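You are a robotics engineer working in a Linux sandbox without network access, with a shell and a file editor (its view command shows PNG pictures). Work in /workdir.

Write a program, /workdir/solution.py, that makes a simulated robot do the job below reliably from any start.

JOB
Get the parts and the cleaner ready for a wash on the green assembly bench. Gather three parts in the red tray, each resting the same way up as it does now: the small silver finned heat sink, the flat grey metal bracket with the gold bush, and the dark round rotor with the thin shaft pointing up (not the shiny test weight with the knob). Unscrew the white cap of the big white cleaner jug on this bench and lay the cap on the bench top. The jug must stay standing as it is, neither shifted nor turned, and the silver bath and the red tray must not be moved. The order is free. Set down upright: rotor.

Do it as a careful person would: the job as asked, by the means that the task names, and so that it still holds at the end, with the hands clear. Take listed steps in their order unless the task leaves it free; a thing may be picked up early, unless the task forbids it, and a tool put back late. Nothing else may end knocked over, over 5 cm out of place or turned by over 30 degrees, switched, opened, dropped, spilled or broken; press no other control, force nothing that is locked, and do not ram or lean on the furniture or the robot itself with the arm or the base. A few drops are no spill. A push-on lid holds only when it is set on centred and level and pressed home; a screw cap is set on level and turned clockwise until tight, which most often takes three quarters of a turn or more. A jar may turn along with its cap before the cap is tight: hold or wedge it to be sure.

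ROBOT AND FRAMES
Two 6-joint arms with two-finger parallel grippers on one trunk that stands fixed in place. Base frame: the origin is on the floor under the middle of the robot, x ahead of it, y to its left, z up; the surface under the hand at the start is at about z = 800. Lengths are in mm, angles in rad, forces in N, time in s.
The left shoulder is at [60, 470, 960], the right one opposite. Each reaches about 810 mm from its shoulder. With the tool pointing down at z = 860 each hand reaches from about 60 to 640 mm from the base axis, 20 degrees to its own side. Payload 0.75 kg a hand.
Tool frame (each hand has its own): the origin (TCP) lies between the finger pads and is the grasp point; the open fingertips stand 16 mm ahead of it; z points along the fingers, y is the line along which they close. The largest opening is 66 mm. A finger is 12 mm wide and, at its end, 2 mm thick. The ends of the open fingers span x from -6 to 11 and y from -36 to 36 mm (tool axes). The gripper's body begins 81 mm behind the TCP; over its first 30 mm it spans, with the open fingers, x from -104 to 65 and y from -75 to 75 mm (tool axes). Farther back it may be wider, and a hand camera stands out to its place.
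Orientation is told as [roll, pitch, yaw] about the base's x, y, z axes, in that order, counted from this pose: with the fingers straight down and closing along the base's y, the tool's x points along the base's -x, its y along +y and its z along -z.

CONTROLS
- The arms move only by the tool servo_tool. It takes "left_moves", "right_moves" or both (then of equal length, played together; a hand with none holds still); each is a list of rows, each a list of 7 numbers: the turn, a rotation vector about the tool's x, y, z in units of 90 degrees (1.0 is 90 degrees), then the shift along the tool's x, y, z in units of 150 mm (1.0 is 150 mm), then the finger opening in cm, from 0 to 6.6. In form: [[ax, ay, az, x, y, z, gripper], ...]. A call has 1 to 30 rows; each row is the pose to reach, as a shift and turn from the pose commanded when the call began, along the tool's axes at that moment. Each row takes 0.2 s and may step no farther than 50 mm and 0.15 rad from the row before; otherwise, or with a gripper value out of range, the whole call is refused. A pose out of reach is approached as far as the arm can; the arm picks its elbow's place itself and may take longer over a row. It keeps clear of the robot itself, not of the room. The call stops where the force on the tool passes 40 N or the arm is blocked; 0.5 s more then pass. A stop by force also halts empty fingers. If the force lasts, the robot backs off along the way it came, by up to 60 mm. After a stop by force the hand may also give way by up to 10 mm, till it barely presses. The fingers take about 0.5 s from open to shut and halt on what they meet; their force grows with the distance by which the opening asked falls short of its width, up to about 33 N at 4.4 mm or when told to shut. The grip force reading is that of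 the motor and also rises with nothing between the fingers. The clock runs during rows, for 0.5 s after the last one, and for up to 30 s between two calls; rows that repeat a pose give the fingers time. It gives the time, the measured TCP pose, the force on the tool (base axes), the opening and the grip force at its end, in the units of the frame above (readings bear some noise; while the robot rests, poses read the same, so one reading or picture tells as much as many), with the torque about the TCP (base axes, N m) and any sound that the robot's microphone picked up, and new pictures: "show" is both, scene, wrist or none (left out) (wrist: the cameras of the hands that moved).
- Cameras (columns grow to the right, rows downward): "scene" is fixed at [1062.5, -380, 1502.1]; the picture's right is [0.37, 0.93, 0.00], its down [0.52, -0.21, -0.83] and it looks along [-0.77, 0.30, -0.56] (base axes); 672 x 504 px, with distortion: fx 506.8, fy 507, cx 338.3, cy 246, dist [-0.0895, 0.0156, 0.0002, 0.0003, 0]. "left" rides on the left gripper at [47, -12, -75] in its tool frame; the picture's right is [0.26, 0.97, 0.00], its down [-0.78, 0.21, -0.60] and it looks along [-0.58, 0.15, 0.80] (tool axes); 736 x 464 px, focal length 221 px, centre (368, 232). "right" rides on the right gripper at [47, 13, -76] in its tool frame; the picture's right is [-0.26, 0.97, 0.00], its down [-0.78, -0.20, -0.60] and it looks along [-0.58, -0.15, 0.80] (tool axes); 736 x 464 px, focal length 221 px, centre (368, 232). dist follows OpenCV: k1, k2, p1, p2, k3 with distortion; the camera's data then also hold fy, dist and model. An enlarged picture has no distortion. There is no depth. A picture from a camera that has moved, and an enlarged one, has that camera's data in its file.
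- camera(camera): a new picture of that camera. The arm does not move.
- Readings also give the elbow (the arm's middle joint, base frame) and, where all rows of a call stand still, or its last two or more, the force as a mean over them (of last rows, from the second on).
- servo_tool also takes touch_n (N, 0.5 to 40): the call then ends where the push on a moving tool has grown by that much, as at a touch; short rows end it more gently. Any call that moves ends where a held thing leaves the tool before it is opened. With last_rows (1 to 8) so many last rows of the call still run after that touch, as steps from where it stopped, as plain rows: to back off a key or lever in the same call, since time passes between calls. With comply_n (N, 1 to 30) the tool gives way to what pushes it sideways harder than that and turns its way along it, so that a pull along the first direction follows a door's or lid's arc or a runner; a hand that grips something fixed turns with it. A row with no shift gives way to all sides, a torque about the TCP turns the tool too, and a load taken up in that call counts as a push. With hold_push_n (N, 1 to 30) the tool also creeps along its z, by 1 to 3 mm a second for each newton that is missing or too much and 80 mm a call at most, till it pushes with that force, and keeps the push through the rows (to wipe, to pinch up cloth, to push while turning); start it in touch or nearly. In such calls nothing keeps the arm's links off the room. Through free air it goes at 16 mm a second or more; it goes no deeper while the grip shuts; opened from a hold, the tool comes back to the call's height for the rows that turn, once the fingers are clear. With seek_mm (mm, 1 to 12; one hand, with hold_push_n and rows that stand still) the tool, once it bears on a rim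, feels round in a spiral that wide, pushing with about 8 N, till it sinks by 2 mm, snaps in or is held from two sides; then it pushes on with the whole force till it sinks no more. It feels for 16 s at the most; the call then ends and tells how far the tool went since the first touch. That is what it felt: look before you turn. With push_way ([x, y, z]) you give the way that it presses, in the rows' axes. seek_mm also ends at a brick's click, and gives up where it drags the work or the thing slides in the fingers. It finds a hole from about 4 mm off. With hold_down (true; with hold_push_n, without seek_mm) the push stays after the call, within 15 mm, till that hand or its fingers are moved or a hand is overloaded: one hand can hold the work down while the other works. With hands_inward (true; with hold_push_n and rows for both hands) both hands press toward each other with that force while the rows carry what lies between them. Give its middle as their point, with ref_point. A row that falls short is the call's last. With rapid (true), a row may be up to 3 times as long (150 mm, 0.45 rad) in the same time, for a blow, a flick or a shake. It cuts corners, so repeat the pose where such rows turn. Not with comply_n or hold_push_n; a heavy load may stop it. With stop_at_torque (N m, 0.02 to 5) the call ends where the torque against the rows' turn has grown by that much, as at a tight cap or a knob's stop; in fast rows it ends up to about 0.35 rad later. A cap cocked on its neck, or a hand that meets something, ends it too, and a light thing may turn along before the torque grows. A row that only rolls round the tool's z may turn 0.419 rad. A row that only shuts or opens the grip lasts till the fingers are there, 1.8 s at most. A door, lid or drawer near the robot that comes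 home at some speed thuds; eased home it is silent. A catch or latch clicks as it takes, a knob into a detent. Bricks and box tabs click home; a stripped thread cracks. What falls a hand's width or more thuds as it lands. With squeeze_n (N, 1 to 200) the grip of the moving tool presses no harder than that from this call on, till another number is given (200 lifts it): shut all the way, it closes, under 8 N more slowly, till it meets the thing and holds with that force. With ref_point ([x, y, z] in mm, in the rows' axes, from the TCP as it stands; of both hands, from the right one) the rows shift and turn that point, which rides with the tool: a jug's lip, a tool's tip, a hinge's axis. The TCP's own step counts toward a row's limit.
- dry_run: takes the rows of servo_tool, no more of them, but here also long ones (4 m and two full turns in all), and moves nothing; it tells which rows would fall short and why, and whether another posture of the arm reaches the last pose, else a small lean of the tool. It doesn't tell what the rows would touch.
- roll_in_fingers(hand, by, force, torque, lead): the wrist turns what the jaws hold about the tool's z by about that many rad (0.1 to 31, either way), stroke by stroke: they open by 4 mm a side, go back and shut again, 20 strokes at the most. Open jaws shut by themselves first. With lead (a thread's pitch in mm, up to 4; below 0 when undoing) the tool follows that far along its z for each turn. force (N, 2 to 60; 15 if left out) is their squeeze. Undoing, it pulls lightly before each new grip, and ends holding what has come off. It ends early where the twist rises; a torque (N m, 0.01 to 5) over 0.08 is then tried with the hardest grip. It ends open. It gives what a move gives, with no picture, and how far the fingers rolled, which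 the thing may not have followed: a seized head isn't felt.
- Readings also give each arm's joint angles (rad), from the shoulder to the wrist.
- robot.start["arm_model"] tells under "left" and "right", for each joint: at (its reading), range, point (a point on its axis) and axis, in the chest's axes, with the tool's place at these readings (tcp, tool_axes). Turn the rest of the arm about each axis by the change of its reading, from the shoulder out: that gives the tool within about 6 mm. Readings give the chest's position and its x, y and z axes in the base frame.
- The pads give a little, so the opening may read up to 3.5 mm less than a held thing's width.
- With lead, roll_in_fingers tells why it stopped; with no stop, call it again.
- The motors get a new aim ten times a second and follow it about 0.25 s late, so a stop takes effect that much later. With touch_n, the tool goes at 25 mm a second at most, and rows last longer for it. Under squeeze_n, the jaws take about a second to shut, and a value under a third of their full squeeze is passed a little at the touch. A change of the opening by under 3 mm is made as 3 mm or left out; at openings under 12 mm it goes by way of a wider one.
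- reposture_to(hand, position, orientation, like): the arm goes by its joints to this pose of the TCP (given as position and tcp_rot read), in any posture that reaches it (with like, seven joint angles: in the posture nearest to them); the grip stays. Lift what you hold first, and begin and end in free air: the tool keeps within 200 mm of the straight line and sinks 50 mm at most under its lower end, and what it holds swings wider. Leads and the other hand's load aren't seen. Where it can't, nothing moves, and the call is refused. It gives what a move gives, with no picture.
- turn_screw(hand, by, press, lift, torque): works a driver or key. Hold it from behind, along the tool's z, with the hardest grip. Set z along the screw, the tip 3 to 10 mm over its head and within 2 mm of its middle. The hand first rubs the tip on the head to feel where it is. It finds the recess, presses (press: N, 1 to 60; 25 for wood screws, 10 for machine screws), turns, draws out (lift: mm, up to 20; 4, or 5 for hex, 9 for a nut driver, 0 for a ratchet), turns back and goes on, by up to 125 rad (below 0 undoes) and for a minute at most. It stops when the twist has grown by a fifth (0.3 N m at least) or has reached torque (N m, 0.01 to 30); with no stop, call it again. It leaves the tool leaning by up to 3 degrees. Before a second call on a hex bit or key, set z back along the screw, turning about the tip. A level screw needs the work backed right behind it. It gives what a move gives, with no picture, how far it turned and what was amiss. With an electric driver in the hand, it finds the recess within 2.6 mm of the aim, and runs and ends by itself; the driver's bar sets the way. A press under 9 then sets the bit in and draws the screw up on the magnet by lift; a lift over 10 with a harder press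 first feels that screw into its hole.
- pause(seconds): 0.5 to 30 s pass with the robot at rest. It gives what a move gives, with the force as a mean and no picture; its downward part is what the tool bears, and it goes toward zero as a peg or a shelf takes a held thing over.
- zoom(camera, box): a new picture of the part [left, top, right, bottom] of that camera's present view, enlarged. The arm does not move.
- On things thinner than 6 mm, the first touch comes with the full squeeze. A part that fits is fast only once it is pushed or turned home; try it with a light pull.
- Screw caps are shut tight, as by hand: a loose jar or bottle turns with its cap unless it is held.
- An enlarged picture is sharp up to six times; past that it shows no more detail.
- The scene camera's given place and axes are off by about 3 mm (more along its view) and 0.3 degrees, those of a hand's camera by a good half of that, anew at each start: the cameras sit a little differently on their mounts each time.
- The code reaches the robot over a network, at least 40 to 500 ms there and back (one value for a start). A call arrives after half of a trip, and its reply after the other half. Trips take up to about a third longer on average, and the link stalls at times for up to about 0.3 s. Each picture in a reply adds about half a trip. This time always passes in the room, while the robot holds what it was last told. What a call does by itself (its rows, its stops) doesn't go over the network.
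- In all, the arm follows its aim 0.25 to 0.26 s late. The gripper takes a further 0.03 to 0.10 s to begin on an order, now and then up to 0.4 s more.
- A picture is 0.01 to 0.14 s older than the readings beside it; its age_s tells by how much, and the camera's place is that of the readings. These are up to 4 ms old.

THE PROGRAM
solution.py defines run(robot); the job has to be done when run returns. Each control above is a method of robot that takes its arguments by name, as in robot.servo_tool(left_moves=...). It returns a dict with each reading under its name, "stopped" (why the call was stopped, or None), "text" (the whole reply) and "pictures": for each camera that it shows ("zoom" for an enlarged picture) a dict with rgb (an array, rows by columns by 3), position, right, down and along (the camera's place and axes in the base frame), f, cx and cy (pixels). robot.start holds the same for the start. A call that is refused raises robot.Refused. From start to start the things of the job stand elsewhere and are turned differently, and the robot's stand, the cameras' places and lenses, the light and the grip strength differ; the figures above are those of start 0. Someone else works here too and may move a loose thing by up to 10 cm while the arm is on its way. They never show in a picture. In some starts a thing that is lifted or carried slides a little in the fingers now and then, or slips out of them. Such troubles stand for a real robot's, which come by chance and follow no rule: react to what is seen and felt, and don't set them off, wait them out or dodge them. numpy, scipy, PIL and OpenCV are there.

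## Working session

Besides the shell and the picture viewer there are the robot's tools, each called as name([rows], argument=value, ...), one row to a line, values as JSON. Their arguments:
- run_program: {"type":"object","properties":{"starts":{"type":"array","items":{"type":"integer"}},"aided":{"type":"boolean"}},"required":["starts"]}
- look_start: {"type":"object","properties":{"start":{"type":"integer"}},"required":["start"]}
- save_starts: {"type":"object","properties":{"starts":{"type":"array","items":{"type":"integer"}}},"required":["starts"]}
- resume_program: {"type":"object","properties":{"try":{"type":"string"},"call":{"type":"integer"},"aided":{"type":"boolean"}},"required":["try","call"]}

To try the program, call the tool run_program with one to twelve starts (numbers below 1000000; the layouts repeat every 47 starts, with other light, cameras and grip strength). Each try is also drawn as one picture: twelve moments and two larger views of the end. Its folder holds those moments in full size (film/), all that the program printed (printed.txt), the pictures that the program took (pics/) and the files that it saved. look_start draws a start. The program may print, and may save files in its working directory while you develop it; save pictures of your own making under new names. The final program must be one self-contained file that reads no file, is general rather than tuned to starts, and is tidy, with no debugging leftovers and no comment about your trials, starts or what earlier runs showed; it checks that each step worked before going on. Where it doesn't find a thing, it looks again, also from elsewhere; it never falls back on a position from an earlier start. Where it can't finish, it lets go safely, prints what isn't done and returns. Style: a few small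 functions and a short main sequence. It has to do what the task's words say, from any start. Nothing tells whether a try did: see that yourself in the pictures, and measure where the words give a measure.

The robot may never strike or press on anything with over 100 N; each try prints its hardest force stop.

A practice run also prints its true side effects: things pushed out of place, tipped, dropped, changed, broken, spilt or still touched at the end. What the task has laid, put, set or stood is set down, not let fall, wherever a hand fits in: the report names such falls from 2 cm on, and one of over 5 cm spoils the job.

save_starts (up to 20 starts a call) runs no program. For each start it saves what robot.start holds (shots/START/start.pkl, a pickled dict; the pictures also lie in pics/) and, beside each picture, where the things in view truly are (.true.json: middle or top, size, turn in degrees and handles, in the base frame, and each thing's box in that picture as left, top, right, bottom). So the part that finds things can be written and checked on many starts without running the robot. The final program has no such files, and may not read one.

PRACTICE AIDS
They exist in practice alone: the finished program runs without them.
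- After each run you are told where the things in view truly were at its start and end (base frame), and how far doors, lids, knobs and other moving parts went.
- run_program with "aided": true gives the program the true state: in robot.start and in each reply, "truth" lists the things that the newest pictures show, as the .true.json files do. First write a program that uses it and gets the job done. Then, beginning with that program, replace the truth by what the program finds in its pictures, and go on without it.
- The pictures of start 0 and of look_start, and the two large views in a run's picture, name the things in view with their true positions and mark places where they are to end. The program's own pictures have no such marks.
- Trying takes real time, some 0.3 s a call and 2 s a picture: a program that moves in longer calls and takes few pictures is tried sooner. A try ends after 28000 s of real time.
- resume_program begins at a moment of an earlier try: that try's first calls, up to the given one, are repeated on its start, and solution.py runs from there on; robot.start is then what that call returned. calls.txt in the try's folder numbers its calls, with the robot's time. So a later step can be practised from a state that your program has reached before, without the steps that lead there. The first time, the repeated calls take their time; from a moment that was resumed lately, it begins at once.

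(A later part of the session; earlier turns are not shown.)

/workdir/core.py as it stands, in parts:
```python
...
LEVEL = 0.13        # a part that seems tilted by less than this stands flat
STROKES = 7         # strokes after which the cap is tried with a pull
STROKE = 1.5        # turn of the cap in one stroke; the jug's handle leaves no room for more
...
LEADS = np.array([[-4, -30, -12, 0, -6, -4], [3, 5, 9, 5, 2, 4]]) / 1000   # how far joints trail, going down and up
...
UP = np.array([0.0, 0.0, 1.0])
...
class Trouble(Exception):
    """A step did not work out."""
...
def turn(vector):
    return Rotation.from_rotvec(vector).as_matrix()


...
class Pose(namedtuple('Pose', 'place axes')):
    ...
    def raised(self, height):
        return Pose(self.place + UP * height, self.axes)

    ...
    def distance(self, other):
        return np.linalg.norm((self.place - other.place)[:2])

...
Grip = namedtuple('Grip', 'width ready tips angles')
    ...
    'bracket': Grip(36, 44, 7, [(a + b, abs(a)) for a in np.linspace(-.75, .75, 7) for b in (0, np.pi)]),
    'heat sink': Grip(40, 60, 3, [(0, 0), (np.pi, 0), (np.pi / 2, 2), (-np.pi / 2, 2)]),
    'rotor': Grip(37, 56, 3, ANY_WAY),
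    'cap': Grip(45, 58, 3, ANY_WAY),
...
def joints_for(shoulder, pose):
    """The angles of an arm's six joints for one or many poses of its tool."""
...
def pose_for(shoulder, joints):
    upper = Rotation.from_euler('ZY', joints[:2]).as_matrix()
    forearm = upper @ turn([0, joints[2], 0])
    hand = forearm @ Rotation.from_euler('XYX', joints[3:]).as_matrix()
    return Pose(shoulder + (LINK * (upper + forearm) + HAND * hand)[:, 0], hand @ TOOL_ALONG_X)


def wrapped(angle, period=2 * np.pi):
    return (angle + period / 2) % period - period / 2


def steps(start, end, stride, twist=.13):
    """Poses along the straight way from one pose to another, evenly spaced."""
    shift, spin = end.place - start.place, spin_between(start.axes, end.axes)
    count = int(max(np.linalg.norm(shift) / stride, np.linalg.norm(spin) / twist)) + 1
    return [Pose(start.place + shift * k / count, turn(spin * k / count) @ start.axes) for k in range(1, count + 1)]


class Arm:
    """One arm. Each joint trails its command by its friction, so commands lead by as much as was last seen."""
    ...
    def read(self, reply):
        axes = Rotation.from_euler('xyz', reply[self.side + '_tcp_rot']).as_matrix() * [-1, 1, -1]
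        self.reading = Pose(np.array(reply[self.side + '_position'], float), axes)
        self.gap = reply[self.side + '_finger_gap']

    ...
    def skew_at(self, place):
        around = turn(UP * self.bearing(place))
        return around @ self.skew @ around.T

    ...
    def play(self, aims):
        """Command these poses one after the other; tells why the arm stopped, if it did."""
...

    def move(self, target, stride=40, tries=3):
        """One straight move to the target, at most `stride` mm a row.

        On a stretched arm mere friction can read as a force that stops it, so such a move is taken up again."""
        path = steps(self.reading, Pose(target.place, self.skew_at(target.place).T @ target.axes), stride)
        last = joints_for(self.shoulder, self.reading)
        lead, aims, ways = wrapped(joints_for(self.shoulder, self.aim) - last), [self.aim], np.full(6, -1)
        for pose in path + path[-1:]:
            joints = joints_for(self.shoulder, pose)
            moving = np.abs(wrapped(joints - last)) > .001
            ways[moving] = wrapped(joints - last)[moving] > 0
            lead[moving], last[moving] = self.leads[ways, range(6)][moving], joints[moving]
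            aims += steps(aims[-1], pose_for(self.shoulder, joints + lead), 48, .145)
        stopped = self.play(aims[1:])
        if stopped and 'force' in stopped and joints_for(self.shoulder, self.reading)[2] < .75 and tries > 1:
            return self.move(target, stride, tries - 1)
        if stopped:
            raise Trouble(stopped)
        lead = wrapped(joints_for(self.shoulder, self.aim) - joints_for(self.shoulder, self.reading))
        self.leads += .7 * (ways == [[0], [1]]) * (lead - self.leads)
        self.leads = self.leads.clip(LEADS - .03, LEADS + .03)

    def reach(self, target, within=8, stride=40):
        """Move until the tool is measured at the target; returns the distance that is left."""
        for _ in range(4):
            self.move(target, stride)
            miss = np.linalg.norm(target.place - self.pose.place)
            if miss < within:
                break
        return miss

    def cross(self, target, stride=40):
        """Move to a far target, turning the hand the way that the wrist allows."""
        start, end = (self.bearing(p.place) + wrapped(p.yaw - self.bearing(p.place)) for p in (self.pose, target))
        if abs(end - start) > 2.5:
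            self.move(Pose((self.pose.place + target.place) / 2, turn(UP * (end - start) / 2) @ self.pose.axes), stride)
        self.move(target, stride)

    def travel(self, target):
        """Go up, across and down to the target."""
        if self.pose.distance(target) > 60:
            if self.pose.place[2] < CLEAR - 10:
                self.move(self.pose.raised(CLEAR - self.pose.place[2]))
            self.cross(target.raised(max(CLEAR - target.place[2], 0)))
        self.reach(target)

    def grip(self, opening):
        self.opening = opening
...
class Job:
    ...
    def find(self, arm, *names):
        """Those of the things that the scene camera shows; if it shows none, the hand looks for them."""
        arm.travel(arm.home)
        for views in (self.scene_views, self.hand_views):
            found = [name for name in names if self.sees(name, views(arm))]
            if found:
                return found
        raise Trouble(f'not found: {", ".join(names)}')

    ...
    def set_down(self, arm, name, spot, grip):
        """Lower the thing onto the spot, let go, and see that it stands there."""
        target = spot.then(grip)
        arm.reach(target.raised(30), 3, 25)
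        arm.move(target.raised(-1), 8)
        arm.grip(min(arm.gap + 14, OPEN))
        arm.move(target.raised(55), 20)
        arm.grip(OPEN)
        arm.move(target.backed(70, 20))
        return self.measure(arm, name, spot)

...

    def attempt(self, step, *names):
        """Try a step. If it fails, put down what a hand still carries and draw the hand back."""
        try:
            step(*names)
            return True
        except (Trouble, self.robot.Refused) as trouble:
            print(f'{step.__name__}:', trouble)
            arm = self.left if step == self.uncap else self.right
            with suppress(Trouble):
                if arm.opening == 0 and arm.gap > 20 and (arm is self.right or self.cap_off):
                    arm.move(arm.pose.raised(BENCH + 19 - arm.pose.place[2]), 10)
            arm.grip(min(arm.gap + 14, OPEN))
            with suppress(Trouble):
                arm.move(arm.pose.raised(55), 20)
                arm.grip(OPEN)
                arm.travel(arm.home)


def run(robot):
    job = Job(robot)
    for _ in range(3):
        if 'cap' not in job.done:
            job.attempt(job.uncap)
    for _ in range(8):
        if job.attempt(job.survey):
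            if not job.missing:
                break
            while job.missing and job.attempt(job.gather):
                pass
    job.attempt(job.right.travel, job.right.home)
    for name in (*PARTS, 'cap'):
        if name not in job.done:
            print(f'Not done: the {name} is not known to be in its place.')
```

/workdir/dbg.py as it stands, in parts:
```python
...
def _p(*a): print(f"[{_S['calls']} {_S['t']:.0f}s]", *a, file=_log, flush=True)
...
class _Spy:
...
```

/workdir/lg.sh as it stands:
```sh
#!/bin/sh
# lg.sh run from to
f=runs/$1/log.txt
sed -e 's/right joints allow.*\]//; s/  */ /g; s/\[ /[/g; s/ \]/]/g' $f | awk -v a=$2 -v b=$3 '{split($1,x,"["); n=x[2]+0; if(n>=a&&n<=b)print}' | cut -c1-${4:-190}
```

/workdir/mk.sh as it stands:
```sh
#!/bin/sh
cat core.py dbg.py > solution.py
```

```bash
cd /workdir; ./lg.sh 022_start9 82 101 175 | grep -v "FIND" | cut -c1-190; sed -n '88,93p' runs/022_start9/calls.txt | cut -c1-300;  echo; ./lg.sh 022_start31 100 114 175 | grep -v "FIND" | cut -c1-170
```

```text
[82 129s] move r [729.4 -179.6 827.4] err [0.3 -5.9 -1.1] [-0.4 0.9 -0.6] F [-27. -12. 5.] g 66.0 q [0.4 1.1 0.8 -0.4 0.5 0.4] 
[83 131s] move r [729.4 -179.6 827.4] err [0.3 -1.6 -0.8] [-0.1 0.1 0.1] F [6. 3. 4.] g 66.0 q [0.5 1.1 0.8 -0.4 0.5 0.4] 
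[84 132s] grip 56 -> 56.1 [729.2 -181.2 824.8] F [8. 4. 3.]
[85 133s] move r [729.4 -179.6 822.4] err [0.4 -0.1 0.9] [0. -0.1 0.1] F [-26. -15. 6.] g 56.1 q [0.5 1.1 0.8 -0.4 0.5 0.4] 
[86 135s] grip 0 -> 36.7 [730.2 -178.3 823.5] F [-28. -15. 5.]
[86 135s] CARRY 54
[87 136s] move r [730.2 -178.3 876.4] err [-4.8 -1.9 -33.9] [-0.8 2.8 0.3] F [-1. 0. -11.] g 36.7 q [0.5 1.1 0.7 -0.3 0.6 0.3] 
[88 138s] TEXT / stops so far: 1, the hardest at 40 N / stopped in row 4 (right hand): the force on the tool passed its limit at 40 N (the readings are from after the stop); t
[89 140s] move r [730.2 -178.3 876.4] err [0.5 2.1 -2.3] [0.5 -0.1 0.1] F [14. 7. -9.] g 36.7 q [0.5 1. 0.7 -0.3 0.6 0.3] 
[89 140s] move r [730.2 -178.3 876.4] err [0.5 2.1 -2.3] [0.5 -0.1 0.1] F [14. 7. -9.] g 36.7 q [0.5 1. 0.7 -0.3 0.6 0.3] 
[90 140s] TEXT / stops so far: 2, the hardest at 40 N / stopped in row 2 (right hand): the force on the tool passed its limit at 40 N (the readings are from after the stop); t
[91 142s] TEXT / stops so far: 3, the hardest at 52 N / stopped in row 3 (right hand): the force on the tool passed its limit at 52 N (the readings are from after the stop); t
[92 143s] TEXT / stops so far: 4, the hardest at 52 N / stopped in row 3 (right hand): the force on the tool passed its limit at 40 N (the readings are from after the stop); t
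[92 143s] move r [462.5 27.1 875.9] err [232.3 -187.9 -43.8] [-3.1 0.6 -79.3] F [-25. -14. 2.] g 36.7 q [0.5 1. 0.9 -0.1 0.4 0.1] stopped in row 3 (right hand): the force on t
[92 143s] move r [462.5 27.1 875.9] err [232.3 -187.9 -43.8] [-3.1 0.6 -79.3] F [-25. -14. 2.] g 36.7 q [0.5 1. 0.9 -0.1 0.4 0.1] stopped in row 3 (right hand): the force on t
[92 143s] move r [462.5 27.1 875.9] err [232.3 -187.9 -43.8] [-3.1 0.6 -79.3] F [-25. -14. 2.] g 36.7 q [0.5 1. 0.9 -0.1 0.4 0.1] stopped in row 3 (right hand): the force on t
[92 143s] SAYS gather: stopped in row 3 (right hand): the force on the tool passed its limit at 40 N (the readings are from after the stop); the commanded pose is now the meas
[93 144s] move r [694.8 -160.8 819.] err [2.3 -0.4 3.6] [0.4 -0.6 -0.5] F [7. 5. 5.] g 36.7 q [0.5 1. 0.9 -0.2 0.4 0.1] 
[94 146s] grip 51 -> 50.3 [698.9 -164.9 822.5] F [-10. -5. 7.]
[95 147s] move r [698.9 -164.9 877.5] err [0.5 0.1 6.9] [-0.1 -1.2 0.1] F [0. 0. -9.] g 50.7 q [0.5 0.9 0.9 -0.1 0.5 0.1] 
[96 149s] grip 66 -> 65.6 [699.4 -164.5 885.5] F [8. 3. -8.]
[97 150s] move r [699.4 -164.5 940.] err [-1.2 -0.3 1.9] [-0.1 -0.4 0.2] F [3. -0. -7.] g 65.6 q [0.5 0.8 0.9 -0.1 0.6 0.] 
[98 154s] move r [300.5 -470.5 1158.4] err [-9. -0.6 5.4] [0.5 -2.3 -0.6] F [2. 1. -8.] g 65.6 q [0.1 -0.4 1.6 -0.1 1.8 0.] 
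[99 155s] move r [300.5 -470.5 1158.4] err [-7. -0.4 7.1] [0.4 -1.9 -0.2] F [-9. -1. -11.] g 65.6 q [0.1 -0.4 1.6 -0.1 1.8 0.] 
[100 156s] move r [300.5 -470.5 1158.4] err [-1.4 0.1 2.6] [0.2 -0.4 0.] F [-9. -2. -11.] g 65.6 q [0.1 -0.4 1.6 -0.1 1.8 0.] 
[101 157s] move r [300.5 -470.5 1158.4] err [0.1 -0.5 -10.] [-0.1 0.7 0.2] F [-0. -0. 6.] g 65.6 q [0.1 -0.4 1.7 -0.1 1.8 0.] 
88 138.1 s servo_tool
89 139.5 s servo_tool
90 140.5 s servo_tool
91 141.8 s servo_tool
92 143.1 s servo_tool
93 144.5 s servo_tool

[100 140s] move r [480.9 -151.9 893.4] err [-0.6 -0.4 -0.5] [-0.4 0.3 0.2] F [2. 2. 6.] g 66.0 q [0.7 0.5 1.4 -0.3 1.1 1.3] 
[101 140s] INSPECT 8 heat sink [0.89] [486. -155.7 798.1] 159 guess [484.6 -153.3 800.] 159 true [489.0, -155.0, 811.0] 159.0 tilt 0 skew [-3. 1.8 2.]
[101 140s] PLAN heat sink angle 180 lean 0.33 spot [413.4 45.6 806.5] -105 clear 47 12
[102 142s] move r [476.7 -152.1 847.2] err [1.1 -1.7 -0.8] [-0.2 -0.1 -0.3] F [3. 2. 6.] g 66.0 q [0.7 0.6 1.4 -0.3 1. 1.3] 
[103 142s] INSPECT 9 heat sink [0.86] [488.3 -155.9 796.9] 158 guess [486. -155.7 798.1] 159 true [489.0, -155.0, 811.0] 159.0 tilt 0 skew [-1.9 1.6 2.]
[104 144s] move r [488.1 -155.8 822.7] err [1.4 -1.4 0.3] [-0.1 -0.3 -0.1] F [-14. -12. 4.] g 66.0 q [0.7 0.7 1.4 -0.3 0.9 1.4] 
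[105 145s] grip 60 -> 60.0 [490.1 -157.1 823.2] F [-12. -9. 3.]
[106 146s] move r [488.1 -155.8 817.7] err [-1.5 1.9 -0.7] [0.3 0.4 -0.2] F [3. 3. 6.] g 60.0 q [0.7 0.7 1.4 -0.3 0.9 1.3] 
[107 147s] grip 0 -> 39.0 [486.4 -153. 817.] F [-6. -6. 5.]
[107 147s] CARRY 62
[108 149s] move r [486.4 -153. 879.2] err [-0.3 0.7 2.1] [0.3 -0.1 0.2] F [0. -1. -10.] g 39.0 q [0.7 0.6 1.4 -0.3 1.1 1.3] 
[109 152s] move r [413.3 45.4 884.7] err [-0.8 -0.2 -1.5] [-0.4 -0.1 0.2] F [-18. -24. -3.] g 39.0 q [0.9 0.8 0.9 0.2 1.1 -0.4] 
[110 152s] TRAY [0.77] False
[111 154s] move r [413.3 45.4 857.2] err [-0.7 -2.3 -4.4] [-0.4 0.2 -0.1] F [4. 6. 5.] g 39.0 q [0.9 0.9 1. 0.2 1. -0.4] 
[112 155s] move r [413.3 45.4 857.2] err [0.6 -0.1 -2.] [0.1 0. -0.1] F [7. 8. 4.] g 39.0 q [0.9 0.9 0.9 0.2 1. -0.4] 
[113 156s] move r [413.3 45.4 826.2] err [0.8 0.8 1.7] [0.2 -0.1 -0.3] F [11. 12. 9.] g 39.0 q [0.9 0.9 1. 0.2 0.9 -0.4] 
[114 156s] MOVED tray [453.0, 82.0, 811.0] -171.0 [449.0, 82.0, 811.0] -171.0
[114 158s] grip 53 -> 52.8 [415.5 45.7 828.] F [-1. -3. 6.]
```

```bash
cd /workdir; python - <<'E'
s=open('core.py').read()
a=s.index("    def move(self, target, stride=40, tries=3):"); b=s.index("    def reach(self, target")
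s=s[:a]+'''    def follow(self, path):
        """Go along these poses, slowly where the arm is stretched; tells why the arm stopped, if it did."""
        last = joints_for(self.shoulder, self.reading)
        lead, aims, ways = wrapped(joints_for(self.shoulder, self.aim) - last), [self.aim], np.full(6, -1)
        for pose in path + path[-1:]:
            joints = joints_for(self.shoulder, pose)
            moving = np.abs(wrapped(joints - last)) > .001
            ways[moving] = wrapped(joints - last)[moving] > 0
            lead[moving], last[moving] = self.leads[ways, range(6)][moving], joints[moving]
            aims += steps(aims[-1], pose_for(self.shoulder, joints + lead), 48 if joints[2] > STRETCHED else SLOW, .145)
        stopped = self.play(aims[1:])
        if not stopped:
            lead = wrapped(joints_for(self.shoulder, self.aim) - joints_for(self.shoulder, self.reading))
            self.leads = (self.leads + .7 * (ways == [[0], [1]]) * (lead - self.leads)).clip(LEADS - .03, LEADS + .03)
        return stopped

    def move(self, target, stride=40):
        """One straight move, at most `stride` mm a row. A stretched arm may be stopped by its own friction: it goes on."""
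        path = steps(self.reading, Pose(target.place, self.skew_at(target.place).T @ target.axes), stride)
        for _ in range(4):
            stopped = self.follow(path)
            if not stopped:
                return
            if 'force' not in stopped or joints_for(self.shoulder, self.reading)[2] > STRETCHED + .1:
                break
            nearest = np.argmin([pose.distance(self.reading) for pose in path])
            path = steps(self.reading, path[nearest], 8) + path[nearest + 1:]
        raise Trouble(stopped)

'''+s[b:]
s=s.replace("STROKES = 7 ","STRETCHED = 0.7     # with the elbow bent less than this, friction reads as a large force\nSLOW = 8\nSTROKES = 7 ")
s=s.replace("'heat sink': Grip(40, 60, 3,","'heat sink': Grip(40, 60, 7,").replace("'rotor': Grip(37, 56, 3,","'rotor': Grip(37, 56, 5,")
s=s.replace("arm.move(target.raised(-1), 8)","arm.move(target, 8)")
s=s.replace('''        self.reach(target)

    def grip''','''        self.reach(target, within)

    def park(self):
        if self.pose.distance(self.home) > 40:
            self.travel(self.home, 40)

    def grip''').replace("def travel(self, target):","def travel(self, target, within=8):")
s=s.replace("arm.travel(arm.home)","arm.park()").replace("job.attempt(job.right.travel, job.right.home)","job.attempt(job.right.park)")
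s=s.replace("def attempt(self, step, *names):","def attempt(self, step):").replace("step(*names)","step()")
open('core.py','w').write(s)
E
cat exp3.py | head -20
cat > exp5.py <<'E'

def run(robot):
    global SLOW
    robot.start['pictures']={'right':None}
    r=_Spy(robot); arm=Arm(r,'right'); arm.opening=0
    arm.skew=turn(np.radians([4.5,4.2,-2]))
    p0=arm.pose; arm.aim=arm.reading
    far=p0.raised(54); near=Pose(np.array([462.5,27.1,876.]),turn(UP*np.radians(85))@p0.axes)
    for SLOW in (8,8,14,5,48):
        _p('SLOW',SLOW)
        try:
            arm.reach(far,6,15); arm.cross(near,25); arm.cross(far,25); arm.move(p0.raised(3),8)
        except Trouble as e: _p('TROUBLE',e)
E
cat core.py dbg.py exp5.py > solution.py
```

```text
np.set_printoptions(suppress=True, precision=1, linewidth=200)
def run(robot):
    robot.start['pictures']={'right':None}; a = Arm(robot, 'right'); a.opening=0; log = open('log.txt','w')
    a.skew=turn(np.radians([-1.2,0,2.2]))
    def tell(w):
        z=robot.zoom(camera='scene', box=[250,150,600,400]); T={t['name']:t for t in z['truth']}
        print(w, a.pose.place, [(n,T[n]['centre'],T[n]['yaw'],T[n]['tilt']) for n in ('tray','bracket') if n in T], file=log, flush=True)
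    tell('start')
    p=a.pose
    a.reach(Pose(np.array([563.6,-240.4,900]),p.axes),3); tell('up')
    t=Pose(np.array([438.5,27.7,900]),turn(UP*1.1)@p.axes)
    for k in steps(a.pose,t,70,1): a.move(k); tell('way')
```

resume_program(try="022_start9", call=86)

```text
start 9: the program ran to its end; ended at 208 s after 22 calls; force stops 0; side effects: none; picture: runs/023_start9/film.png
truly, at the start (base frame, mm): heat sink middle [578.0, -320.0, 811.0], turned 88.0 degrees; tray middle [507.0, 18.0, 811.0], turned -140.0 degrees; bracket middle [667.0, -349.0, 811.0], turned 53.0 degrees; magnet rotor middle [737.0, -191.0, 825.0], turned 38.0 degrees; cleaner jug middle [499.0, 288.0, 997.0], turned 0.0 degrees; assembly bench top top [754.0, 500.0, 800.0], turned -90.0 degrees; cleaner jug cap middle [454.0, 288.0, 1108.0], turned 0.0 degrees; ultrasonic bath middle [495.0, 292.0, 890.0], turned 0.0 degrees
truly, at the end (base frame, mm): heat sink middle [578.0, -320.0, 811.0], turned 88.0 degrees; tray middle [507.0, 18.0, 811.0], turned -140.0 degrees; bracket middle [667.0, -349.0, 811.0], turned 53.0 degrees; magnet rotor middle [683.0, -165.0, 825.0], turned 63.0 degrees; cleaner jug middle [499.0, 290.0, 997.0], turned -1.0 degrees; assembly bench top top [754.0, 500.0, 800.0], turned -90.0 degrees; connector pin row middle [780.0, -40.0, 826.0], slid to 0.0 (shut 0.0, open 6.0); connector middle [780.0, -40.0, 811.0], turned -96.0 degrees; bracket bush middle [667.0, -349.0, 823.0], slid to 0.0 (shut 0.0, open 8.0); test weight middle [870.0, -20.0, 822.0], turned -90.0 degrees; ioniser power switch middle [988.0, -180.0, 840.0], turned to 0.0 degrees (shut 0.0, open 90.0); control unit middle [720.0, 70.0, 815.0], turned -93.0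 degrees; control unit lid middle [720.0, 70.0, 832.0], turned to -0.0 degrees (shut 0.0, open 110.0); relay middle [983.0, -45.0, 820.0], turned -92.0 degrees; relay middle [981.0, 3.0, 820.0], turned -91.0 degrees; relay middle [1029.0, -43.0, 820.0], turned -92.0 degrees
truly, parts that move: ultrasonic bath timer knob turns from 0 (shut) to 270 (open) degrees: 0 at the start, 0 to 0 on the way, 0 at the end; control unit lid turns from 0 (shut) to 110 (open) degrees: -0 at the start, -0 to -0 on the way, -0 at the end; control unit lid turns from 0 (shut) to 110 (open) degrees: -0 at the start, -0 to -0 on the way, -0 at the end; control unit lid turns from 0 (shut) to 110 (open) degrees: -0 at the start, -0 to -0 on the way, -0 at the end; bracket bush slides from 0 (shut) to 8 (open) mm: 0 at the start, 0 to 0 on the way, 0 at the end; connector pin row slides from 0 (shut) to 6 (open) mm: 0 at the start, 0 to 0 on the way, 0 at the end; ioniser power switch turns from 0 (shut) to 90 (open) degrees: 0 at the start, 0 to 0 on the way, 0 at the end; ioniser rotor turns from 0 (shut) to 360 (open) degrees: -0 at the start, -0 to -0 on the way, -0 at the end
```

```bash
cd /workdir; ./lg.sh 023_start9 0 99 150
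```

```text
[0 135s] SLOW 8
[1 138s] move r [730.4 -178.5 877.5] err [-1.7 0. -14.9] [-0.3 0.9 0.4] F [12. 6. -11.] g 36.7 q [0.5 1. 0.7 -0.3 0.6 0.3] 
[2 140s] move r [730.4 -178.5 877.5] err [-0.9 -0.7 -5.4] [-0.3 0.5 0.] F [13. 7. -9.] g 36.7 q [0.5 1. 0.7 -0.3 0.6 0.3] 
[3 143s] TEXT / stopped in row 9 (right hand): the held thing left the tool; the commanded pose is now the measured one
[3 143s] move r [462.5 27.1 876.] err [153. -120.3 -0.9] [-0. -0.4 -49.2] F [-11. -5. -0.] g 0.0 q [0.5 0.8 1.2 0.6 0.4 -0.9] stopped in row 9 (right 
[3 143s] TROUBLE stopped in row 9 (right hand): the held thing left the tool; the commanded pose is now the measured one
[3 143s] SLOW 8
[4 146s] move r [730.4 -178.5 877.5] err [2.2 -1. 10.6] [0.6 -1.1 -0.5] F [-30. -16. 2.] g 0.0 q [0.5 1. 0.7 -0.3 0.6 0.3] 
[5 147s] move r [730.4 -178.5 877.5] err [1.9 0. 4.] [0.2 -0.4 -0.6] F [-28. -16. 2.] g 0.0 q [0.5 1. 0.7 -0.3 0.6 0.3] 
[6 152s] move r [462.5 27.1 876.] err [2.2 1.3 3.7] [0.4 -0.5 0.1] F [-19. -16. 1.] g 0.0 q [0.7 0.8 1. 0.8 0.9 -1.5] 
[7 157s] move r [730.4 -178.5 877.5] err [-0.6 -1. -2.] [-0. 0.2 -0.2] F [-28. -15. 2.] g 0.0 q [0.5 1. 0.7 -0.3 0.6 0.3] 
[8 160s] move r [730.4 -178.5 826.5] err [0.7 0.3 -2.9] [0.1 0.4 -0.] F [2. 2. 4.] g 0.0 q [0.5 1.1 0.7 -0.4 0.5 0.4] 
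[8 160s] SLOW 14
[9 162s] move r [730.4 -178.5 877.5] err [0.2 0.1 8.9] [0.4 -0.5 -0.2] F [17. 8. -7.] g 0.0 q [0.5 1. 0.7 -0.3 0.6 0.3] 
[10 164s] move r [730.4 -178.5 877.5] err [1.5 0.5 7.6] [-0.1 -0.6 -0.1] F [-29. -16. 2.] g 0.0 q [0.5 1. 0.7 -0.3 0.6 0.3] 
[11 165s] move r [730.4 -178.5 877.5] err [-1.4 0. -4.6] [0.2 0.1 0.3] F [8. 6. 3.] g 0.0 q [0.5 1. 0.7 -0.3 0.5 0.3] 
[12 169s] move r [462.5 27.1 876.] err [-0.4 0. 0.8] [0. -0.5 0.3] F [-16. -13. 2.] g 0.0 q [0.7 0.8 1. 0.8 0.9 -1.5] 
[13 174s] move r [730.4 -178.5 877.5] err [-1.9 -0.1 -0.8] [0.1 0.4 -0.4] F [-12. -5. 4.] g 0.0 q [0.5 1. 0.7 -0.3 0.6 0.3] 
[14 176s] move r [730.4 -178.5 826.5] err [-2. -1.2 -3.7] [-0.1 0.7 -0.3] F [-22. -12. 7.] g 0.0 q [0.5 1.1 0.8 -0.4 0.5 0.4] 
[14 176s] SLOW 5
[15 181s] move r [730.4 -178.5 877.5] err [2.1 -2.2 5.] [0.4 -0.2 -0.8] F [-3. -1. -8.] g 0.0 q [0.5 1. 0.7 -0.3 0.6 0.3] 
[16 186s] move r [462.5 27.1 876.] err [0. -1. -3.] [0.1 -0.4 0.1] F [-19. -16. 2.] g 0.0 q [0.7 0.8 1. 0.8 0.9 -1.5] 
[17 192s] move r [730.4 -178.5 877.5] err [0.1 -0.3 -0.1] [-0.3 -0.1 0.5] F [-28. -15. 3.] g 0.0 q [0.5 1. 0.7 -0.3 0.6 0.3] 
[18 196s] move r [730.4 -178.5 826.5] err [-0.7 2.3 -2.4] [0.2 -0.1 0.2] F [-12. -6. 5.] g 0.0 q [0.5 1.1 0.8 -0.4 0.5 0.4] 
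[18 196s] SLOW 48
[19 198s] move r [730.4 -178.5 877.5] err [0.8 -0.2 1.9] [0.3 0.1 -0.4] F [9. 4. -9.] g 0.0 q [0.5 1. 0.7 -0.3 0.6 0.3] 
[20 202s] move r [462.5 27.1 876.] err [1.3 -1.8 -0.7] [-0.2 -0.5 -0.1] F [-19. -16. 0.] g 0.0 q [0.7 0.8 1. 0.8 0.9 -1.5] 
[21 206s] move r [730.4 -178.5 877.5] err [-1.9 0. -0.4] [0.2 0.3 -0.1] F [-26. -15. 2.] g 0.0 q [0.5 1. 0.7 -0.3 0.6 0.3] 
[22 208s] move r [730.4 -178.5 826.5] err [2.7 0.4 0.3] [-0.1 -0.2 -0.3] F [-24. -12. 6.] g 0.0 q [0.5 1.1 0.7 -0.4 0.5 0.4] 
```

```bash
cd /workdir; sed -i '/^SLOW = 8$/d; s/48 if joints\[2\] > STRETCHED else SLOW/48 if joints[2] > STRETCHED else 10/' core.py; ./mk.sh; python -c "import solution"; rm -f log.txt
cat > res.sh <<'E'
#!/bin/sh
# res.sh RUNNO : notable lines of each try
for d in runs/$1_*; do echo "== $d $(tail -1 $d/log.txt)"; grep -h "SAYS\|MOVED\|TILT\|Error\|stops so far.*stopped.*force" $d/log.txt | sed -e 's/right joints allow.*\]//; s/; the commanded pose.*//; s/(the readings.*//; s/\.0//g; s/  */ /g' | cut -c1-170; done
E
chmod +x res.sh
```

```text
(no output)
```

run_program(starts=[0,4,6,8,10,11,12,13,14,15], aided=true)

```text
start 0: the program ran to its end; ended at 209 s after 150 calls; force stops 0; side effects: none; picture: runs/024_start0/film.png
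truly, at the start (base frame, mm): heat sink middle [319.0, -457.0, 811.0], turned -32.0 degrees; tray middle [350.0, -96.0, 811.0], turned -177.0 degrees; bracket middle [423.0, -355.0, 811.0], turned 130.0 degrees; magnet rotor middle [512.0, -222.0, 825.0], turned 176.0 degrees; cleaner jug middle [349.0, 167.0, 997.0], turned 0.0 degrees; assembly bench top top [604.0, 250.0, 800.0], turned -90.0 degrees; cleaner jug cap middle [304.0, 167.0, 1108.0], turned 0.0 degrees; bracket bush middle [423.0, -355.0, 823.0], slid to 0.0 (shut 0.0, open 8.0); ultrasonic bath middle [345.0, 171.0, 890.0], turned 0.0 degrees; loaded housing middle [545.0, 394.0, 811.0], turned -90.0 degrees; circuit board middle [545.0, 394.0, 810.0], turned -90.0 degrees; cover middle [549.0, 536.0, 805.0], turned -89.0 degrees
truly, at the end (base frame, mm): heat sink middle [290.0, -106.0, 815.0], turned 0.0 degrees; tray middle [350.0, -96.0, 811.0], turned -177.0 degrees; bracket middle [364.0, -90.0, 815.0], turned -89.0 degrees; magnet rotor middle [432.0, -106.0, 829.0], turned 176.0 degrees; cleaner jug middle [348.0, 169.0, 997.0], turned -1.0 degrees; assembly bench top top [604.0, 250.0, 800.0], turned -90.0 degrees; ultrasonic bath middle [345.0, 171.0, 890.0], turned 0.0 degrees; loaded housing middle [545.0, 394.0, 811.0], turned -90.0 degrees; cover middle [549.0, 536.0, 805.0], turned -89.0 degrees; circuit board middle [545.0, 394.0, 810.0], turned -90.0 degrees
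truly, parts that move: bracket bush slides from 0 (shut) to 8 (open) mm: 0 at the start, 0 to 0 on the way, 0 at the end; ultrasonic bath timer knob turns from 0 (shut) to 270 (open) degrees: 0 at the start, 0 to 0 on the way, 0 at the end; ultrasonic bath power button slides from 0 (shut) to 2 (open) mm: -0 at the start, -0 to -0 on the way, -0 at the end; control unit screw slides from 0 (shut) to 6 (open) mm: 0 at the start, 0 to 6 on the way, 6 at the end; control unit lid turns from 0 (shut) to 110 (open) degrees: -0 at the start, -0 to -0 on the way, -0 at the end; connector pin row slides from 0 (shut) to 6 (open) mm: 0 at the start, 0 to 0 on the way, 0 at the end; ioniser power switch turns from 0 (shut) to 90 (open) degrees: 0 at the start, 0 to 0 on the way, 0 at the end; control unit lid turns from 0 (shut) to 110 (open) degrees: -0 at the start, -0 to -0 on the way, -0 at the end

start 4: the program ran to its end; ended at 280 s after 152 calls; force stops 0; side effects: none; picture: runs/024_start4/film.png
truly, at the start (base frame, mm): heat sink middle [550.0, -185.0, 811.0], turned 124.0 degrees; tray middle [475.0, 13.0, 811.0], turned -68.0 degrees; bracket middle [571.0, -334.0, 811.0], turned -89.0 degrees; magnet rotor middle [692.0, -319.0, 825.0], turned -166.0 degrees; cleaner jug middle [499.0, 305.0, 997.0], turned 0.0 degrees; assembly bench top top [754.0, 500.0, 800.0], turned -90.0 degrees; cleaner jug cap middle [454.0, 305.0, 1108.0], turned 0.0 degrees; ultrasonic bath middle [495.0, 309.0, 890.0], turned 0.0 degrees
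truly, at the end (base frame, mm): heat sink middle [464.0, -43.0, 815.0], turned -150.0 degrees; tray middle [475.0, 13.0, 811.0], turned -68.0 degrees; bracket middle [451.0, 72.0, 815.0], turned -134.0 degrees; magnet rotor middle [523.0, -20.0, 829.0], turned -150.0 degrees; cleaner jug middle [499.0, 306.0, 997.0], turned 0.0 degrees; assembly bench top top [754.0, 500.0, 800.0], turned -90.0 degrees; ultrasonic bath middle [495.0, 309.0, 890.0], turned 0.0 degrees; cleaner jug cap middle [453.0, 547.0, 811.0], turned -149.0 degrees
truly, parts that move: ultrasonic bath timer knob turns from 0 (shut) to 270 (open) degrees: 0 at the start, 0 to 0 on the way, 0 at the end; ultrasonic bath power button slides from 0 (shut) to 2 (open) mm: -0 at the start, -0 to -0 on the way, -0 at the end; control unit screw slides from 0 (shut) to 6 (open) mm: 0 at the start, 0 to 6 on the way, 6 at the end; control unit lid turns from 0 (shut) to 110 (open) degrees: -0 at the start, -0 to -0 on the way, -0 at the end; control unit lid turns from 0 (shut) to 110 (open) degrees: -0 at the start, -0 to -0 on the way, -0 at the end; control unit lid turns from 0 (shut) to 110 (open) degrees: -0 at the start, -0 to -0 on the way, -0 at the end; bracket bush slides from 0 (shut) to 8 (open) mm: 0 at the start, 0 to 0 on the way, 0 at the end; connector pin row slides from 0 (shut) to 6 (open) mm: 0 at the start, 0 to 0 on the way, 0 at the end

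start 6: the program ran to its end; ended at 191 s after 151 calls; force stops 0; side effects: none; picture: runs/024_start6/film.png
truly, at the start (base frame, mm): heat sink middle [414.0, -355.0, 811.0], turned 141.0 degrees; tray middle [373.0, -163.0, 811.0], turned -119.0 degrees; bracket middle [328.0, -474.0, 811.0], turned 37.0 degrees; magnet rotor middle [500.0, -390.0, 825.0], turned 104.0 degrees; cleaner jug middle [349.0, 152.0, 997.0], turned 0.0 degrees; assembly bench top top [604.0, 350.0, 800.0], turned -90.0 degrees; cleaner jug cap middle [304.0, 152.0, 1108.0], turned 0.0 degrees; bracket bush middle [328.0, -474.0, 823.0], slid to 0.0 (shut 0.0, open 8.0); ultrasonic bath middle [345.0, 156.0, 890.0], turned 0.0 degrees; cover middle [549.0, 521.0, 805.0], turned -89.0 degrees; loaded housing middle [545.0, 379.0, 811.0], turned -90.0 degrees; circuit board middle [545.0, 379.0, 810.0], turned -90.0 degrees
truly, at the end (base frame, mm): heat sink middle [341.0, -221.0, 815.0], turned -121.0 degrees; tray middle [373.0, -163.0, 811.0], turned -119.0 degrees; bracket middle [365.0, -156.0, 815.0], turned -31.0 degrees; magnet rotor middle [418.0, -100.0, 829.0], turned 150.0 degrees; cleaner jug middle [349.0, 152.0, 997.0], turned 0.0 degrees; assembly bench top top [604.0, 350.0, 800.0], turned -90.0 degrees; ultrasonic bath middle [345.0, 156.0, 890.0], turned 0.0 degrees; cover middle [549.0, 521.0, 805.0], turned -89.0 degrees; loaded housing middle [545.0, 379.0, 811.0], turned -90.0 degrees; circuit board middle [545.0, 379.0, 810.0], turned -90.0 degrees
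truly, parts that move: bracket bush slides from 0 (shut) to 8 (open) mm: 0 at the start, 0 to 0 on the way, 0 at the end; ultrasonic bath timer knob turns from 0 (shut) to 270 (open) degrees: 0 at the start, 0 to 0 on the way, 0 at the end; ultrasonic bath power button slides from 0 (shut) to 2 (open) mm: -0 at the start, -0 to -0 on the way, -0 at the end; control unit screw slides from 0 (shut) to 6 (open) mm: 0 at the start, 0 to 6 on the way, 6 at the end; control unit lid turns from 0 (shut) to 110 (open) degrees: -0 at the start, -0 to -0 on the way, -0 at the end; control unit lid turns from 0 (shut) to 110 (open) degrees: -0 at the start, -0 to -0 on the way, -0 at the end; control unit lid turns from 0 (shut) to 110 (open) degrees: -0 at the start, -0 to -0 on the way, -0 at the end; connector pin row slides from 0 (shut) to 6 (open) mm: 0 at the start, 0 to 0 on the way, 0 at the end

start 8: the program ran to its end; ended at 289 s after 179 calls; force stops 0; side effects: none; picture: runs/024_start8/film.png
truly, at the start (base frame, mm): heat sink middle [357.0, -506.0, 811.0], turned 121.0 degrees; tray middle [349.0, -113.0, 811.0], turned -132.0 degrees; bracket middle [557.0, -457.0, 811.0], turned 75.0 degrees; magnet rotor middle [572.0, -302.0, 825.0], turned 29.0 degrees; cleaner jug middle [349.0, 154.0, 997.0], turned 0.0 degrees; cleaner jug cap middle [304.0, 154.0, 1108.0], turned 0.0 degrees; bracket bush middle [557.0, -457.0, 823.0], slid to 0.0 (shut 0.0, open 8.0); ultrasonic bath middle [345.0, 158.0, 890.0], turned 0.0 degrees; cover middle [549.0, 523.0, 805.0], turned -89.0 degrees; loaded housing middle [545.0, 381.0, 811.0], turned -90.0 degrees; circuit board middle [545.0, 381.0, 810.0], turned -90.0 degrees
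truly, at the end (base frame, mm): heat sink middle [400.0, -77.0, 815.0], turned -149.0 degrees; tray middle [349.0, -113.0, 811.0], turned -132.0 degrees; bracket middle [347.0, -121.0, 815.0], turned 120.0 degrees; magnet rotor middle [298.0, -160.0, 829.0], turned 59.0 degrees; cleaner jug middle [348.0, 156.0, 997.0], turned -1.0 degrees; cleaner jug cap middle [311.0, 395.0, 811.0], turned 172.0 degrees; ultrasonic bath middle [345.0, 158.0, 890.0], turned 0.0 degrees; cover middle [549.0, 523.0, 805.0], turned -89.0 degrees; loaded housing middle [545.0, 381.0, 811.0], turned -90.0 degrees; circuit board middle [545.0, 381.0, 810.0], turned -90.0 degrees
truly, parts that move: bracket bush slides from 0 (shut) to 8 (open) mm: 0 at the start, 0 to 0 on the way, 0 at the end; ultrasonic bath power button slides from 0 (shut) to 2 (open) mm: -0 at the start, -0 to -0 on the way, -0 at the end; control unit screw slides from 0 (shut) to 6 (open) mm: 0 at the start, 0 to 6 on the way, 6 at the end; control unit lid turns from 0 (shut) to 110 (open) degrees: -0 at the start, -0 to -0 on the way, -0 at the end; connector pin row slides from 0 (shut) to 6 (open) mm: 0 at the start, 0 to 0 on the way, 0 at the end; ultrasonic bath timer knob turns from 0 (shut) to 270 (open) degrees: 0 at the start, 0 to 0 on the way, 0 at the end; ioniser power switch turns from 0 (shut) to 90 (open) degrees: 0 at the start, 0 to 0 on the way, 0 at the end; ioniser rotor turns from 0 (shut) to 360 (open) degrees: -0 at the start, -0 to -0 on the way, -0 at the end

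start 10: the program ran to its end; ended at 248 s after 187 calls; force stops 0; side effects: none; picture: runs/024_start10/film.png
truly, at the start (base frame, mm): heat sink middle [400.0, -246.0, 811.0], turned -97.0 degrees; tray middle [433.0, -46.0, 811.0], turned 31.0 degrees; bracket middle [498.0, -368.0, 811.0], turned 32.0 degrees; magnet rotor middle [637.0, -104.0, 825.0], turned -117.0 degrees; cleaner jug middle [449.0, 266.0, 997.0], turned 0.0 degrees; assembly bench top top [704.0, 350.0, 800.0], turned -90.0 degrees; cleaner jug cap middle [404.0, 266.0, 1108.0], turned 0.0 degrees; ultrasonic bath middle [445.0, 270.0, 890.0], turned 0.0 degrees; bracket bush middle [498.0, -368.0, 823.0], slid to 0.0 (shut 0.0, open 8.0)
truly, at the end (base frame, mm): heat sink middle [467.0, -42.0, 815.0], turned -76.0 degrees; tray middle [433.0, -46.0, 811.0], turned 31.0 degrees; bracket middle [389.0, -72.0, 815.0], turned 90.0 degrees; magnet rotor middle [529.0, -16.0, 829.0], turned -178.0 degrees; cleaner jug middle [449.0, 266.0, 997.0], turned 0.0 degrees; assembly bench top top [704.0, 350.0, 800.0], turned -90.0 degrees; cleaner jug cap middle [403.0, 503.0, 811.0], turned -165.0 degrees; ultrasonic bath middle [445.0, 270.0, 890.0], turned 0.0 degrees
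truly, parts that move: bracket bush slides from 0 (shut) to 8 (open) mm: 0 at the start, 0 to 0 on the way, 0 at the end; ultrasonic bath timer knob turns from 0 (shut) to 270 (open) degrees: 0 at the start, 0 to 0 on the way, 0 at the end; ultrasonic bath power button slides from 0 (shut) to 2 (open) mm: -0 at the start, -0 to -0 on the way, -0 at the end; control unit screw slides from 0 (shut) to 6 (open) mm: 0 at the start, 0 to 6 on the way, 6 at the end; control unit lid turns from 0 (shut) to 110 (open) degrees: -0 at the start, -0 to -0 on the way, -0 at the end; connector pin row slides from 0 (shut) to 6 (open) mm: 0 at the start, 0 to 0 on the way, 0 at the end; control unit lid turns from 0 (shut) to 110 (open) degrees: -0 at the start, -0 to -0 on the way, -0 at the end; control unit lid turns from 0 (shut) to 110 (open) degrees: -0 at the start, -0 to -0 on the way, -0 at the end
gather: stopped in row 5 (right hand): the held thing left the tool; the commanded pose is now the measured one

start 11: the program ran to its end; ended at 209 s after 156 calls; force stops 0; side effects: none; picture: runs/024_start11/film.png
truly, at the start (base frame, mm): heat sink middle [370.0, -211.0, 811.0], turned -119.0 degrees; tray middle [404.0, 29.0, 811.0], turned -72.0 degrees; bracket middle [583.0, -191.0, 811.0], turned 137.0 degrees; magnet rotor middle [594.0, -284.0, 825.0], turned -166.0 degrees; cleaner jug middle [399.0, 266.0, 997.0], turned 0.0 degrees; assembly bench top top [654.0, 350.0, 800.0], turned -90.0 degrees; cleaner jug cap middle [354.0, 266.0, 1108.0], turned 0.0 degrees; ultrasonic bath middle [395.0, 270.0, 890.0], turned 0.0 degrees
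truly, at the end (base frame, mm): heat sink middle [407.0, -34.0, 815.0], turned -179.0 degrees; tray middle [404.0, 29.0, 811.0], turned -72.0 degrees; bracket middle [411.0, 50.0, 815.0], turned -121.0 degrees; magnet rotor middle [465.0, -21.0, 829.0], turned -165.0 degrees; cleaner jug middle [399.0, 267.0, 997.0], turned 0.0 degrees; assembly bench top top [654.0, 350.0, 800.0], turned -90.0 degrees; cleaner jug cap middle [366.0, 502.0, 811.0], turned -166.0 degrees; ultrasonic bath middle [395.0, 270.0, 890.0], turned 0.0 degrees
truly, parts that move: ultrasonic bath timer knob turns from 0 (shut) to 270 (open) degrees: 0 at the start, 0 to 0 on the way, 0 at the end; ultrasonic bath power button slides from 0 (shut) to 2 (open) mm: -0 at the start, -0 to -0 on the way, -0 at the end; control unit screw slides from 0 (shut) to 6 (open) mm: 0 at the start, 0 to 6 on the way, 6 at the end; control unit lid turns from 0 (shut) to 110 (open) degrees: -0 at the start, -0 to -0 on the way, -0 at the end; bracket bush slides from 0 (shut) to 8 (open) mm: 0 at the start, 0 to 0 on the way, 0 at the end; connector pin row slides from 0 (shut) to 6 (open) mm: 0 at the start, 0 to 0 on the way, 0 at the end; ioniser power switch turns from 0 (shut) to 90 (open) degrees: 0 at the start, 0 to 0 on the way, 0 at the end; ioniser rotor turns from 0 (shut) to 360 (open) degrees: -0 at the start, -0 to -0 on the way, -0 at the end

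start 12: the program ran to its end; ended at 210 s after 152 calls; force stops 0; side effects: none; picture: runs/024_start12/film.png
truly, at the start (base frame, mm): heat sink middle [394.0, -398.0, 811.0], turned 132.0 degrees; tray middle [406.0, -50.0, 811.0], turned -27.0 degrees; bracket middle [571.0, -380.0, 811.0], turned 83.0 degrees; magnet rotor middle [595.0, -151.0, 825.0], turned -128.0 degrees; cleaner jug middle [399.0, 216.0, 997.0], turned 0.0 degrees; assembly bench top top [654.0, 300.0, 800.0], turned -90.0 degrees; cleaner jug cap middle [354.0, 216.0, 1108.0], turned 0.0 degrees; ultrasonic bath middle [395.0, 220.0, 890.0], turned 0.0 degrees; bracket bush middle [571.0, -380.0, 823.0], slid to 0.0 (shut 0.0, open 8.0)
truly, at the end (base frame, mm): heat sink middle [430.0, -92.0, 815.0], turned -119.0 degrees; tray middle [406.0, -50.0, 811.0], turned -27.0 degrees; bracket middle [364.0, -29.0, 815.0], turned 31.0 degrees; magnet rotor middle [467.0, -34.0, 829.0], turned -67.0 degrees; cleaner jug middle [399.0, 217.0, 997.0], turned -1.0 degrees; assembly bench top top [654.0, 300.0, 800.0], turned -90.0 degrees; ultrasonic bath middle [395.0, 220.0, 890.0], turned 0.0 degrees
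truly, parts that move: bracket bush slides from 0 (shut) to 8 (open) mm: 0 at the start, 0 to 0 on the way, 0 at the end; ultrasonic bath timer knob turns from 0 (shut) to 270 (open) degrees: 0 at the start, 0 to 0 on the way, 0 at the end; ultrasonic bath power button slides from 0 (shut) to 2 (open) mm: -0 at the start, -0 to -0 on the way, -0 at the end; control unit screw slides from 0 (shut) to 6 (open) mm: 0 at the start, 0 to 6 on the way, 0 at the end; control unit lid turns from 0 (shut) to 110 (open) degrees: -0 at the start, -0 to -0 on the way, -0 at the end; control unit lid turns from 0 (shut) to 110 (open) degrees: -0 at the start, -0 to -0 on the way, -0 at the end; control unit lid turns from 0 (shut) to 110 (open) degrees: -0 at the start, -0 to -0 on the way, -0 at the end; connector pin row slides from 0 (shut) to 6 (open) mm: 0 at the start, 0 to 0 on the way, 0 at the end

start 13: the program ran to its end; ended at 326 s after 204 calls; force stops 0; side effects: none; picture: runs/024_start13/film.png
truly, at the start (base frame, mm): heat sink middle [402.0, -307.0, 811.0], turned 81.0 degrees; tray middle [417.0, -41.0, 811.0], turned -178.0 degrees; bracket middle [493.0, -434.0, 811.0], turned 98.0 degrees; magnet rotor middle [645.0, -439.0, 825.0], turned -169.0 degrees; cleaner jug middle [399.0, 195.0, 997.0], turned 0.0 degrees; assembly bench top top [654.0, 400.0, 800.0], turned -90.0 degrees; cleaner jug cap middle [354.0, 195.0, 1108.0], turned 0.0 degrees; bracket bush middle [493.0, -434.0, 823.0], slid to 0.0 (shut 0.0, open 8.0); ultrasonic bath middle [395.0, 199.0, 890.0], turned 0.0 degrees
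truly, at the end (base frame, mm): heat sink middle [347.0, -48.0, 815.0], turned 0.0 degrees; tray middle [417.0, -41.0, 811.0], turned -177.0 degrees; bracket middle [414.0, -42.0, 815.0], turned -90.0 degrees; magnet rotor middle [490.0, -42.0, 829.0], turned 141.0 degrees; cleaner jug middle [395.0, 197.0, 997.0], turned 0.0 degrees; assembly bench top top [654.0, 400.0, 800.0], turned -90.0 degrees; cleaner jug cap middle [362.0, 428.0, 811.0], turned -179.0 degrees; ultrasonic bath middle [395.0, 199.0, 890.0], turned 0.0 degrees
truly, parts that move: bracket bush slides from 0 (shut) to 8 (open) mm: 0 at the start, 0 to 0 on the way, 0 at the end; ultrasonic bath timer knob turns from 0 (shut) to 270 (open) degrees: 0 at the start, 0 to 0 on the way, 0 at the end; ultrasonic bath power button slides from 0 (shut) to 2 (open) mm: -0 at the start, -0 to -0 on the way, -0 at the end; control unit screw slides from 0 (shut) to 6 (open) mm: 0 at the start, 0 to 6 on the way, 6 at the end; control unit lid turns from 0 (shut) to 110 (open) degrees: -0 at the start, -0 to -0 on the way, -0 at the end; control unit lid turns from 0 (shut) to 110 (open) degrees: -0 at the start, -0 to -0 on the way, -0 at the end; control unit lid turns from 0 (shut) to 110 (open) degrees: -0 at the start, -0 to -0 on the way, -0 at the end; connector pin row slides from 0 (shut) to 6 (open) mm: 0 at the start, 0 to 0 on the way, 0 at the end
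uncap: the fingers missed the cap
gather: stopped in row 5 (right hand): the held thing left the tool; the commanded pose is now the measured one

start 14: the program ran to its end; ended at 232 s after 185 calls; force stops 0; side effects: none; picture: runs/024_start14/film.png
truly, at the start (base frame, mm): heat sink middle [367.0, -470.0, 811.0], turned 23.0 degrees; tray middle [394.0, -84.0, 811.0], turned 79.0 degrees; bracket middle [597.0, -309.0, 811.0], turned -3.0 degrees; magnet rotor middle [607.0, -170.0, 825.0], turned -162.0 degrees; cleaner jug middle [399.0, 204.0, 997.0], turned 0.0 degrees; assembly bench top top [654.0, 400.0, 800.0], turned -90.0 degrees; cleaner jug cap middle [354.0, 205.0, 1108.0], turned 0.0 degrees; ultrasonic bath middle [395.0, 208.0, 890.0], turned 0.0 degrees
truly, at the end (base frame, mm): heat sink middle [384.0, -150.0, 815.0], turned 90.0 degrees; tray middle [394.0, -84.0, 811.0], turned 80.0 degrees; bracket middle [398.0, -83.0, 815.0], turned 1.0 degrees; magnet rotor middle [409.0, -14.0, 829.0], turned -133.0 degrees; cleaner jug middle [398.0, 204.0, 997.0], turned 0.0 degrees; assembly bench top top [654.0, 400.0, 800.0], turned -90.0 degrees; cleaner jug cap middle [357.0, 437.0, 811.0], turned -167.0 degrees; ultrasonic bath middle [395.0, 208.0, 890.0], turned 0.0 degrees
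truly, parts that move: control unit screw slides from 0 (shut) to 6 (open) mm: 0 at the start, 0 to 6 on the way, 6 at the end; control unit lid turns from 0 (shut) to 110 (open) degrees: -0 at the start, -0 to -0 on the way, -0 at the end; control unit lid turns from 0 (shut) to 110 (open) degrees: -0 at the start, -0 to -0 on the way, -0 at the end; control unit lid turns from 0 (shut) to 110 (open) degrees: -0 at the start, -0 to -0 on the way, -0 at the end; bracket bush slides from 0 (shut) to 8 (open) mm: 0 at the start, 0 to 0 on the way, 0 at the end; connector pin row slides from 0 (shut) to 6 (open) mm: 0 at the start, 0 to 0 on the way, 0 at the end; ultrasonic bath timer knob turns from 0 (shut) to 270 (open) degrees: 0 at the start, 0 to 0 on the way, 0 at the end; ultrasonic bath power button slides from 0 (shut) to 2 (open) mm: -0 at the start, -0 to -0 on the way, -0 at the end
gather: the fingers do not get round the rotor

start 15: the program ran to its end; ended at 216 s after 178 calls; force stops 0; side effects: none; picture: runs/024_start15/film.png
truly, at the start (base frame, mm): heat sink middle [431.0, -363.0, 811.0], turned 83.0 degrees; tray middle [417.0, -60.0, 811.0], turned -168.0 degrees; bracket middle [532.0, -279.0, 811.0], turned 9.0 degrees; magnet rotor middle [642.0, -212.0, 825.0], turned -162.0 degrees; cleaner jug middle [399.0, 292.0, 997.0], turned 0.0 degrees; assembly bench top top [654.0, 400.0, 800.0], turned -90.0 degrees; cleaner jug cap middle [354.0, 292.0, 1108.0], turned 0.0 degrees; ultrasonic bath middle [395.0, 296.0, 890.0], turned 0.0 degrees
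truly, at the end (base frame, mm): heat sink middle [422.0, -57.0, 815.0], turned 16.0 degrees; tray middle [417.0, -60.0, 811.0], turned -168.0 degrees; bracket middle [369.0, -83.0, 815.0], turned 106.0 degrees; magnet rotor middle [483.0, -41.0, 829.0], turned -146.0 degrees; cleaner jug middle [399.0, 293.0, 997.0], turned 0.0 degrees; assembly bench top top [654.0, 400.0, 800.0], turned -90.0 degrees; ultrasonic bath middle [395.0, 296.0, 890.0], turned 0.0 degrees; cleaner jug cap middle [350.0, 535.0, 811.0], turned -141.0 degrees
truly, parts that move: control unit lid turns from 0 (shut) to 110 (open) degrees: -0 at the start, -0 to -0 on the way, -0 at the end; control unit screw slides from 0 (shut) to 6 (open) mm: 6 at the start, 6 to 6 on the way, 6 at the end; control unit lid turns from 0 (shut) to 110 (open) degrees: -0 at the start, -0 to -0 on the way, -0 at the end; control unit lid turns from 0 (shut) to 110 (open) degrees: -0 at the start, -0 to -0 on the way, -0 at the end; bracket bush slides from 0 (shut) to 8 (open) mm: 0 at the start, 0 to 0 on the way, 0 at the end; connector pin row slides from 0 (shut) to 6 (open) mm: 0 at the start, 0 to 0 on the way, 0 at the end; ioniser power switch turns from 0 (shut) to 90 (open) degrees: 0 at the start, 0 to 0 on the way, 0 at the end
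```

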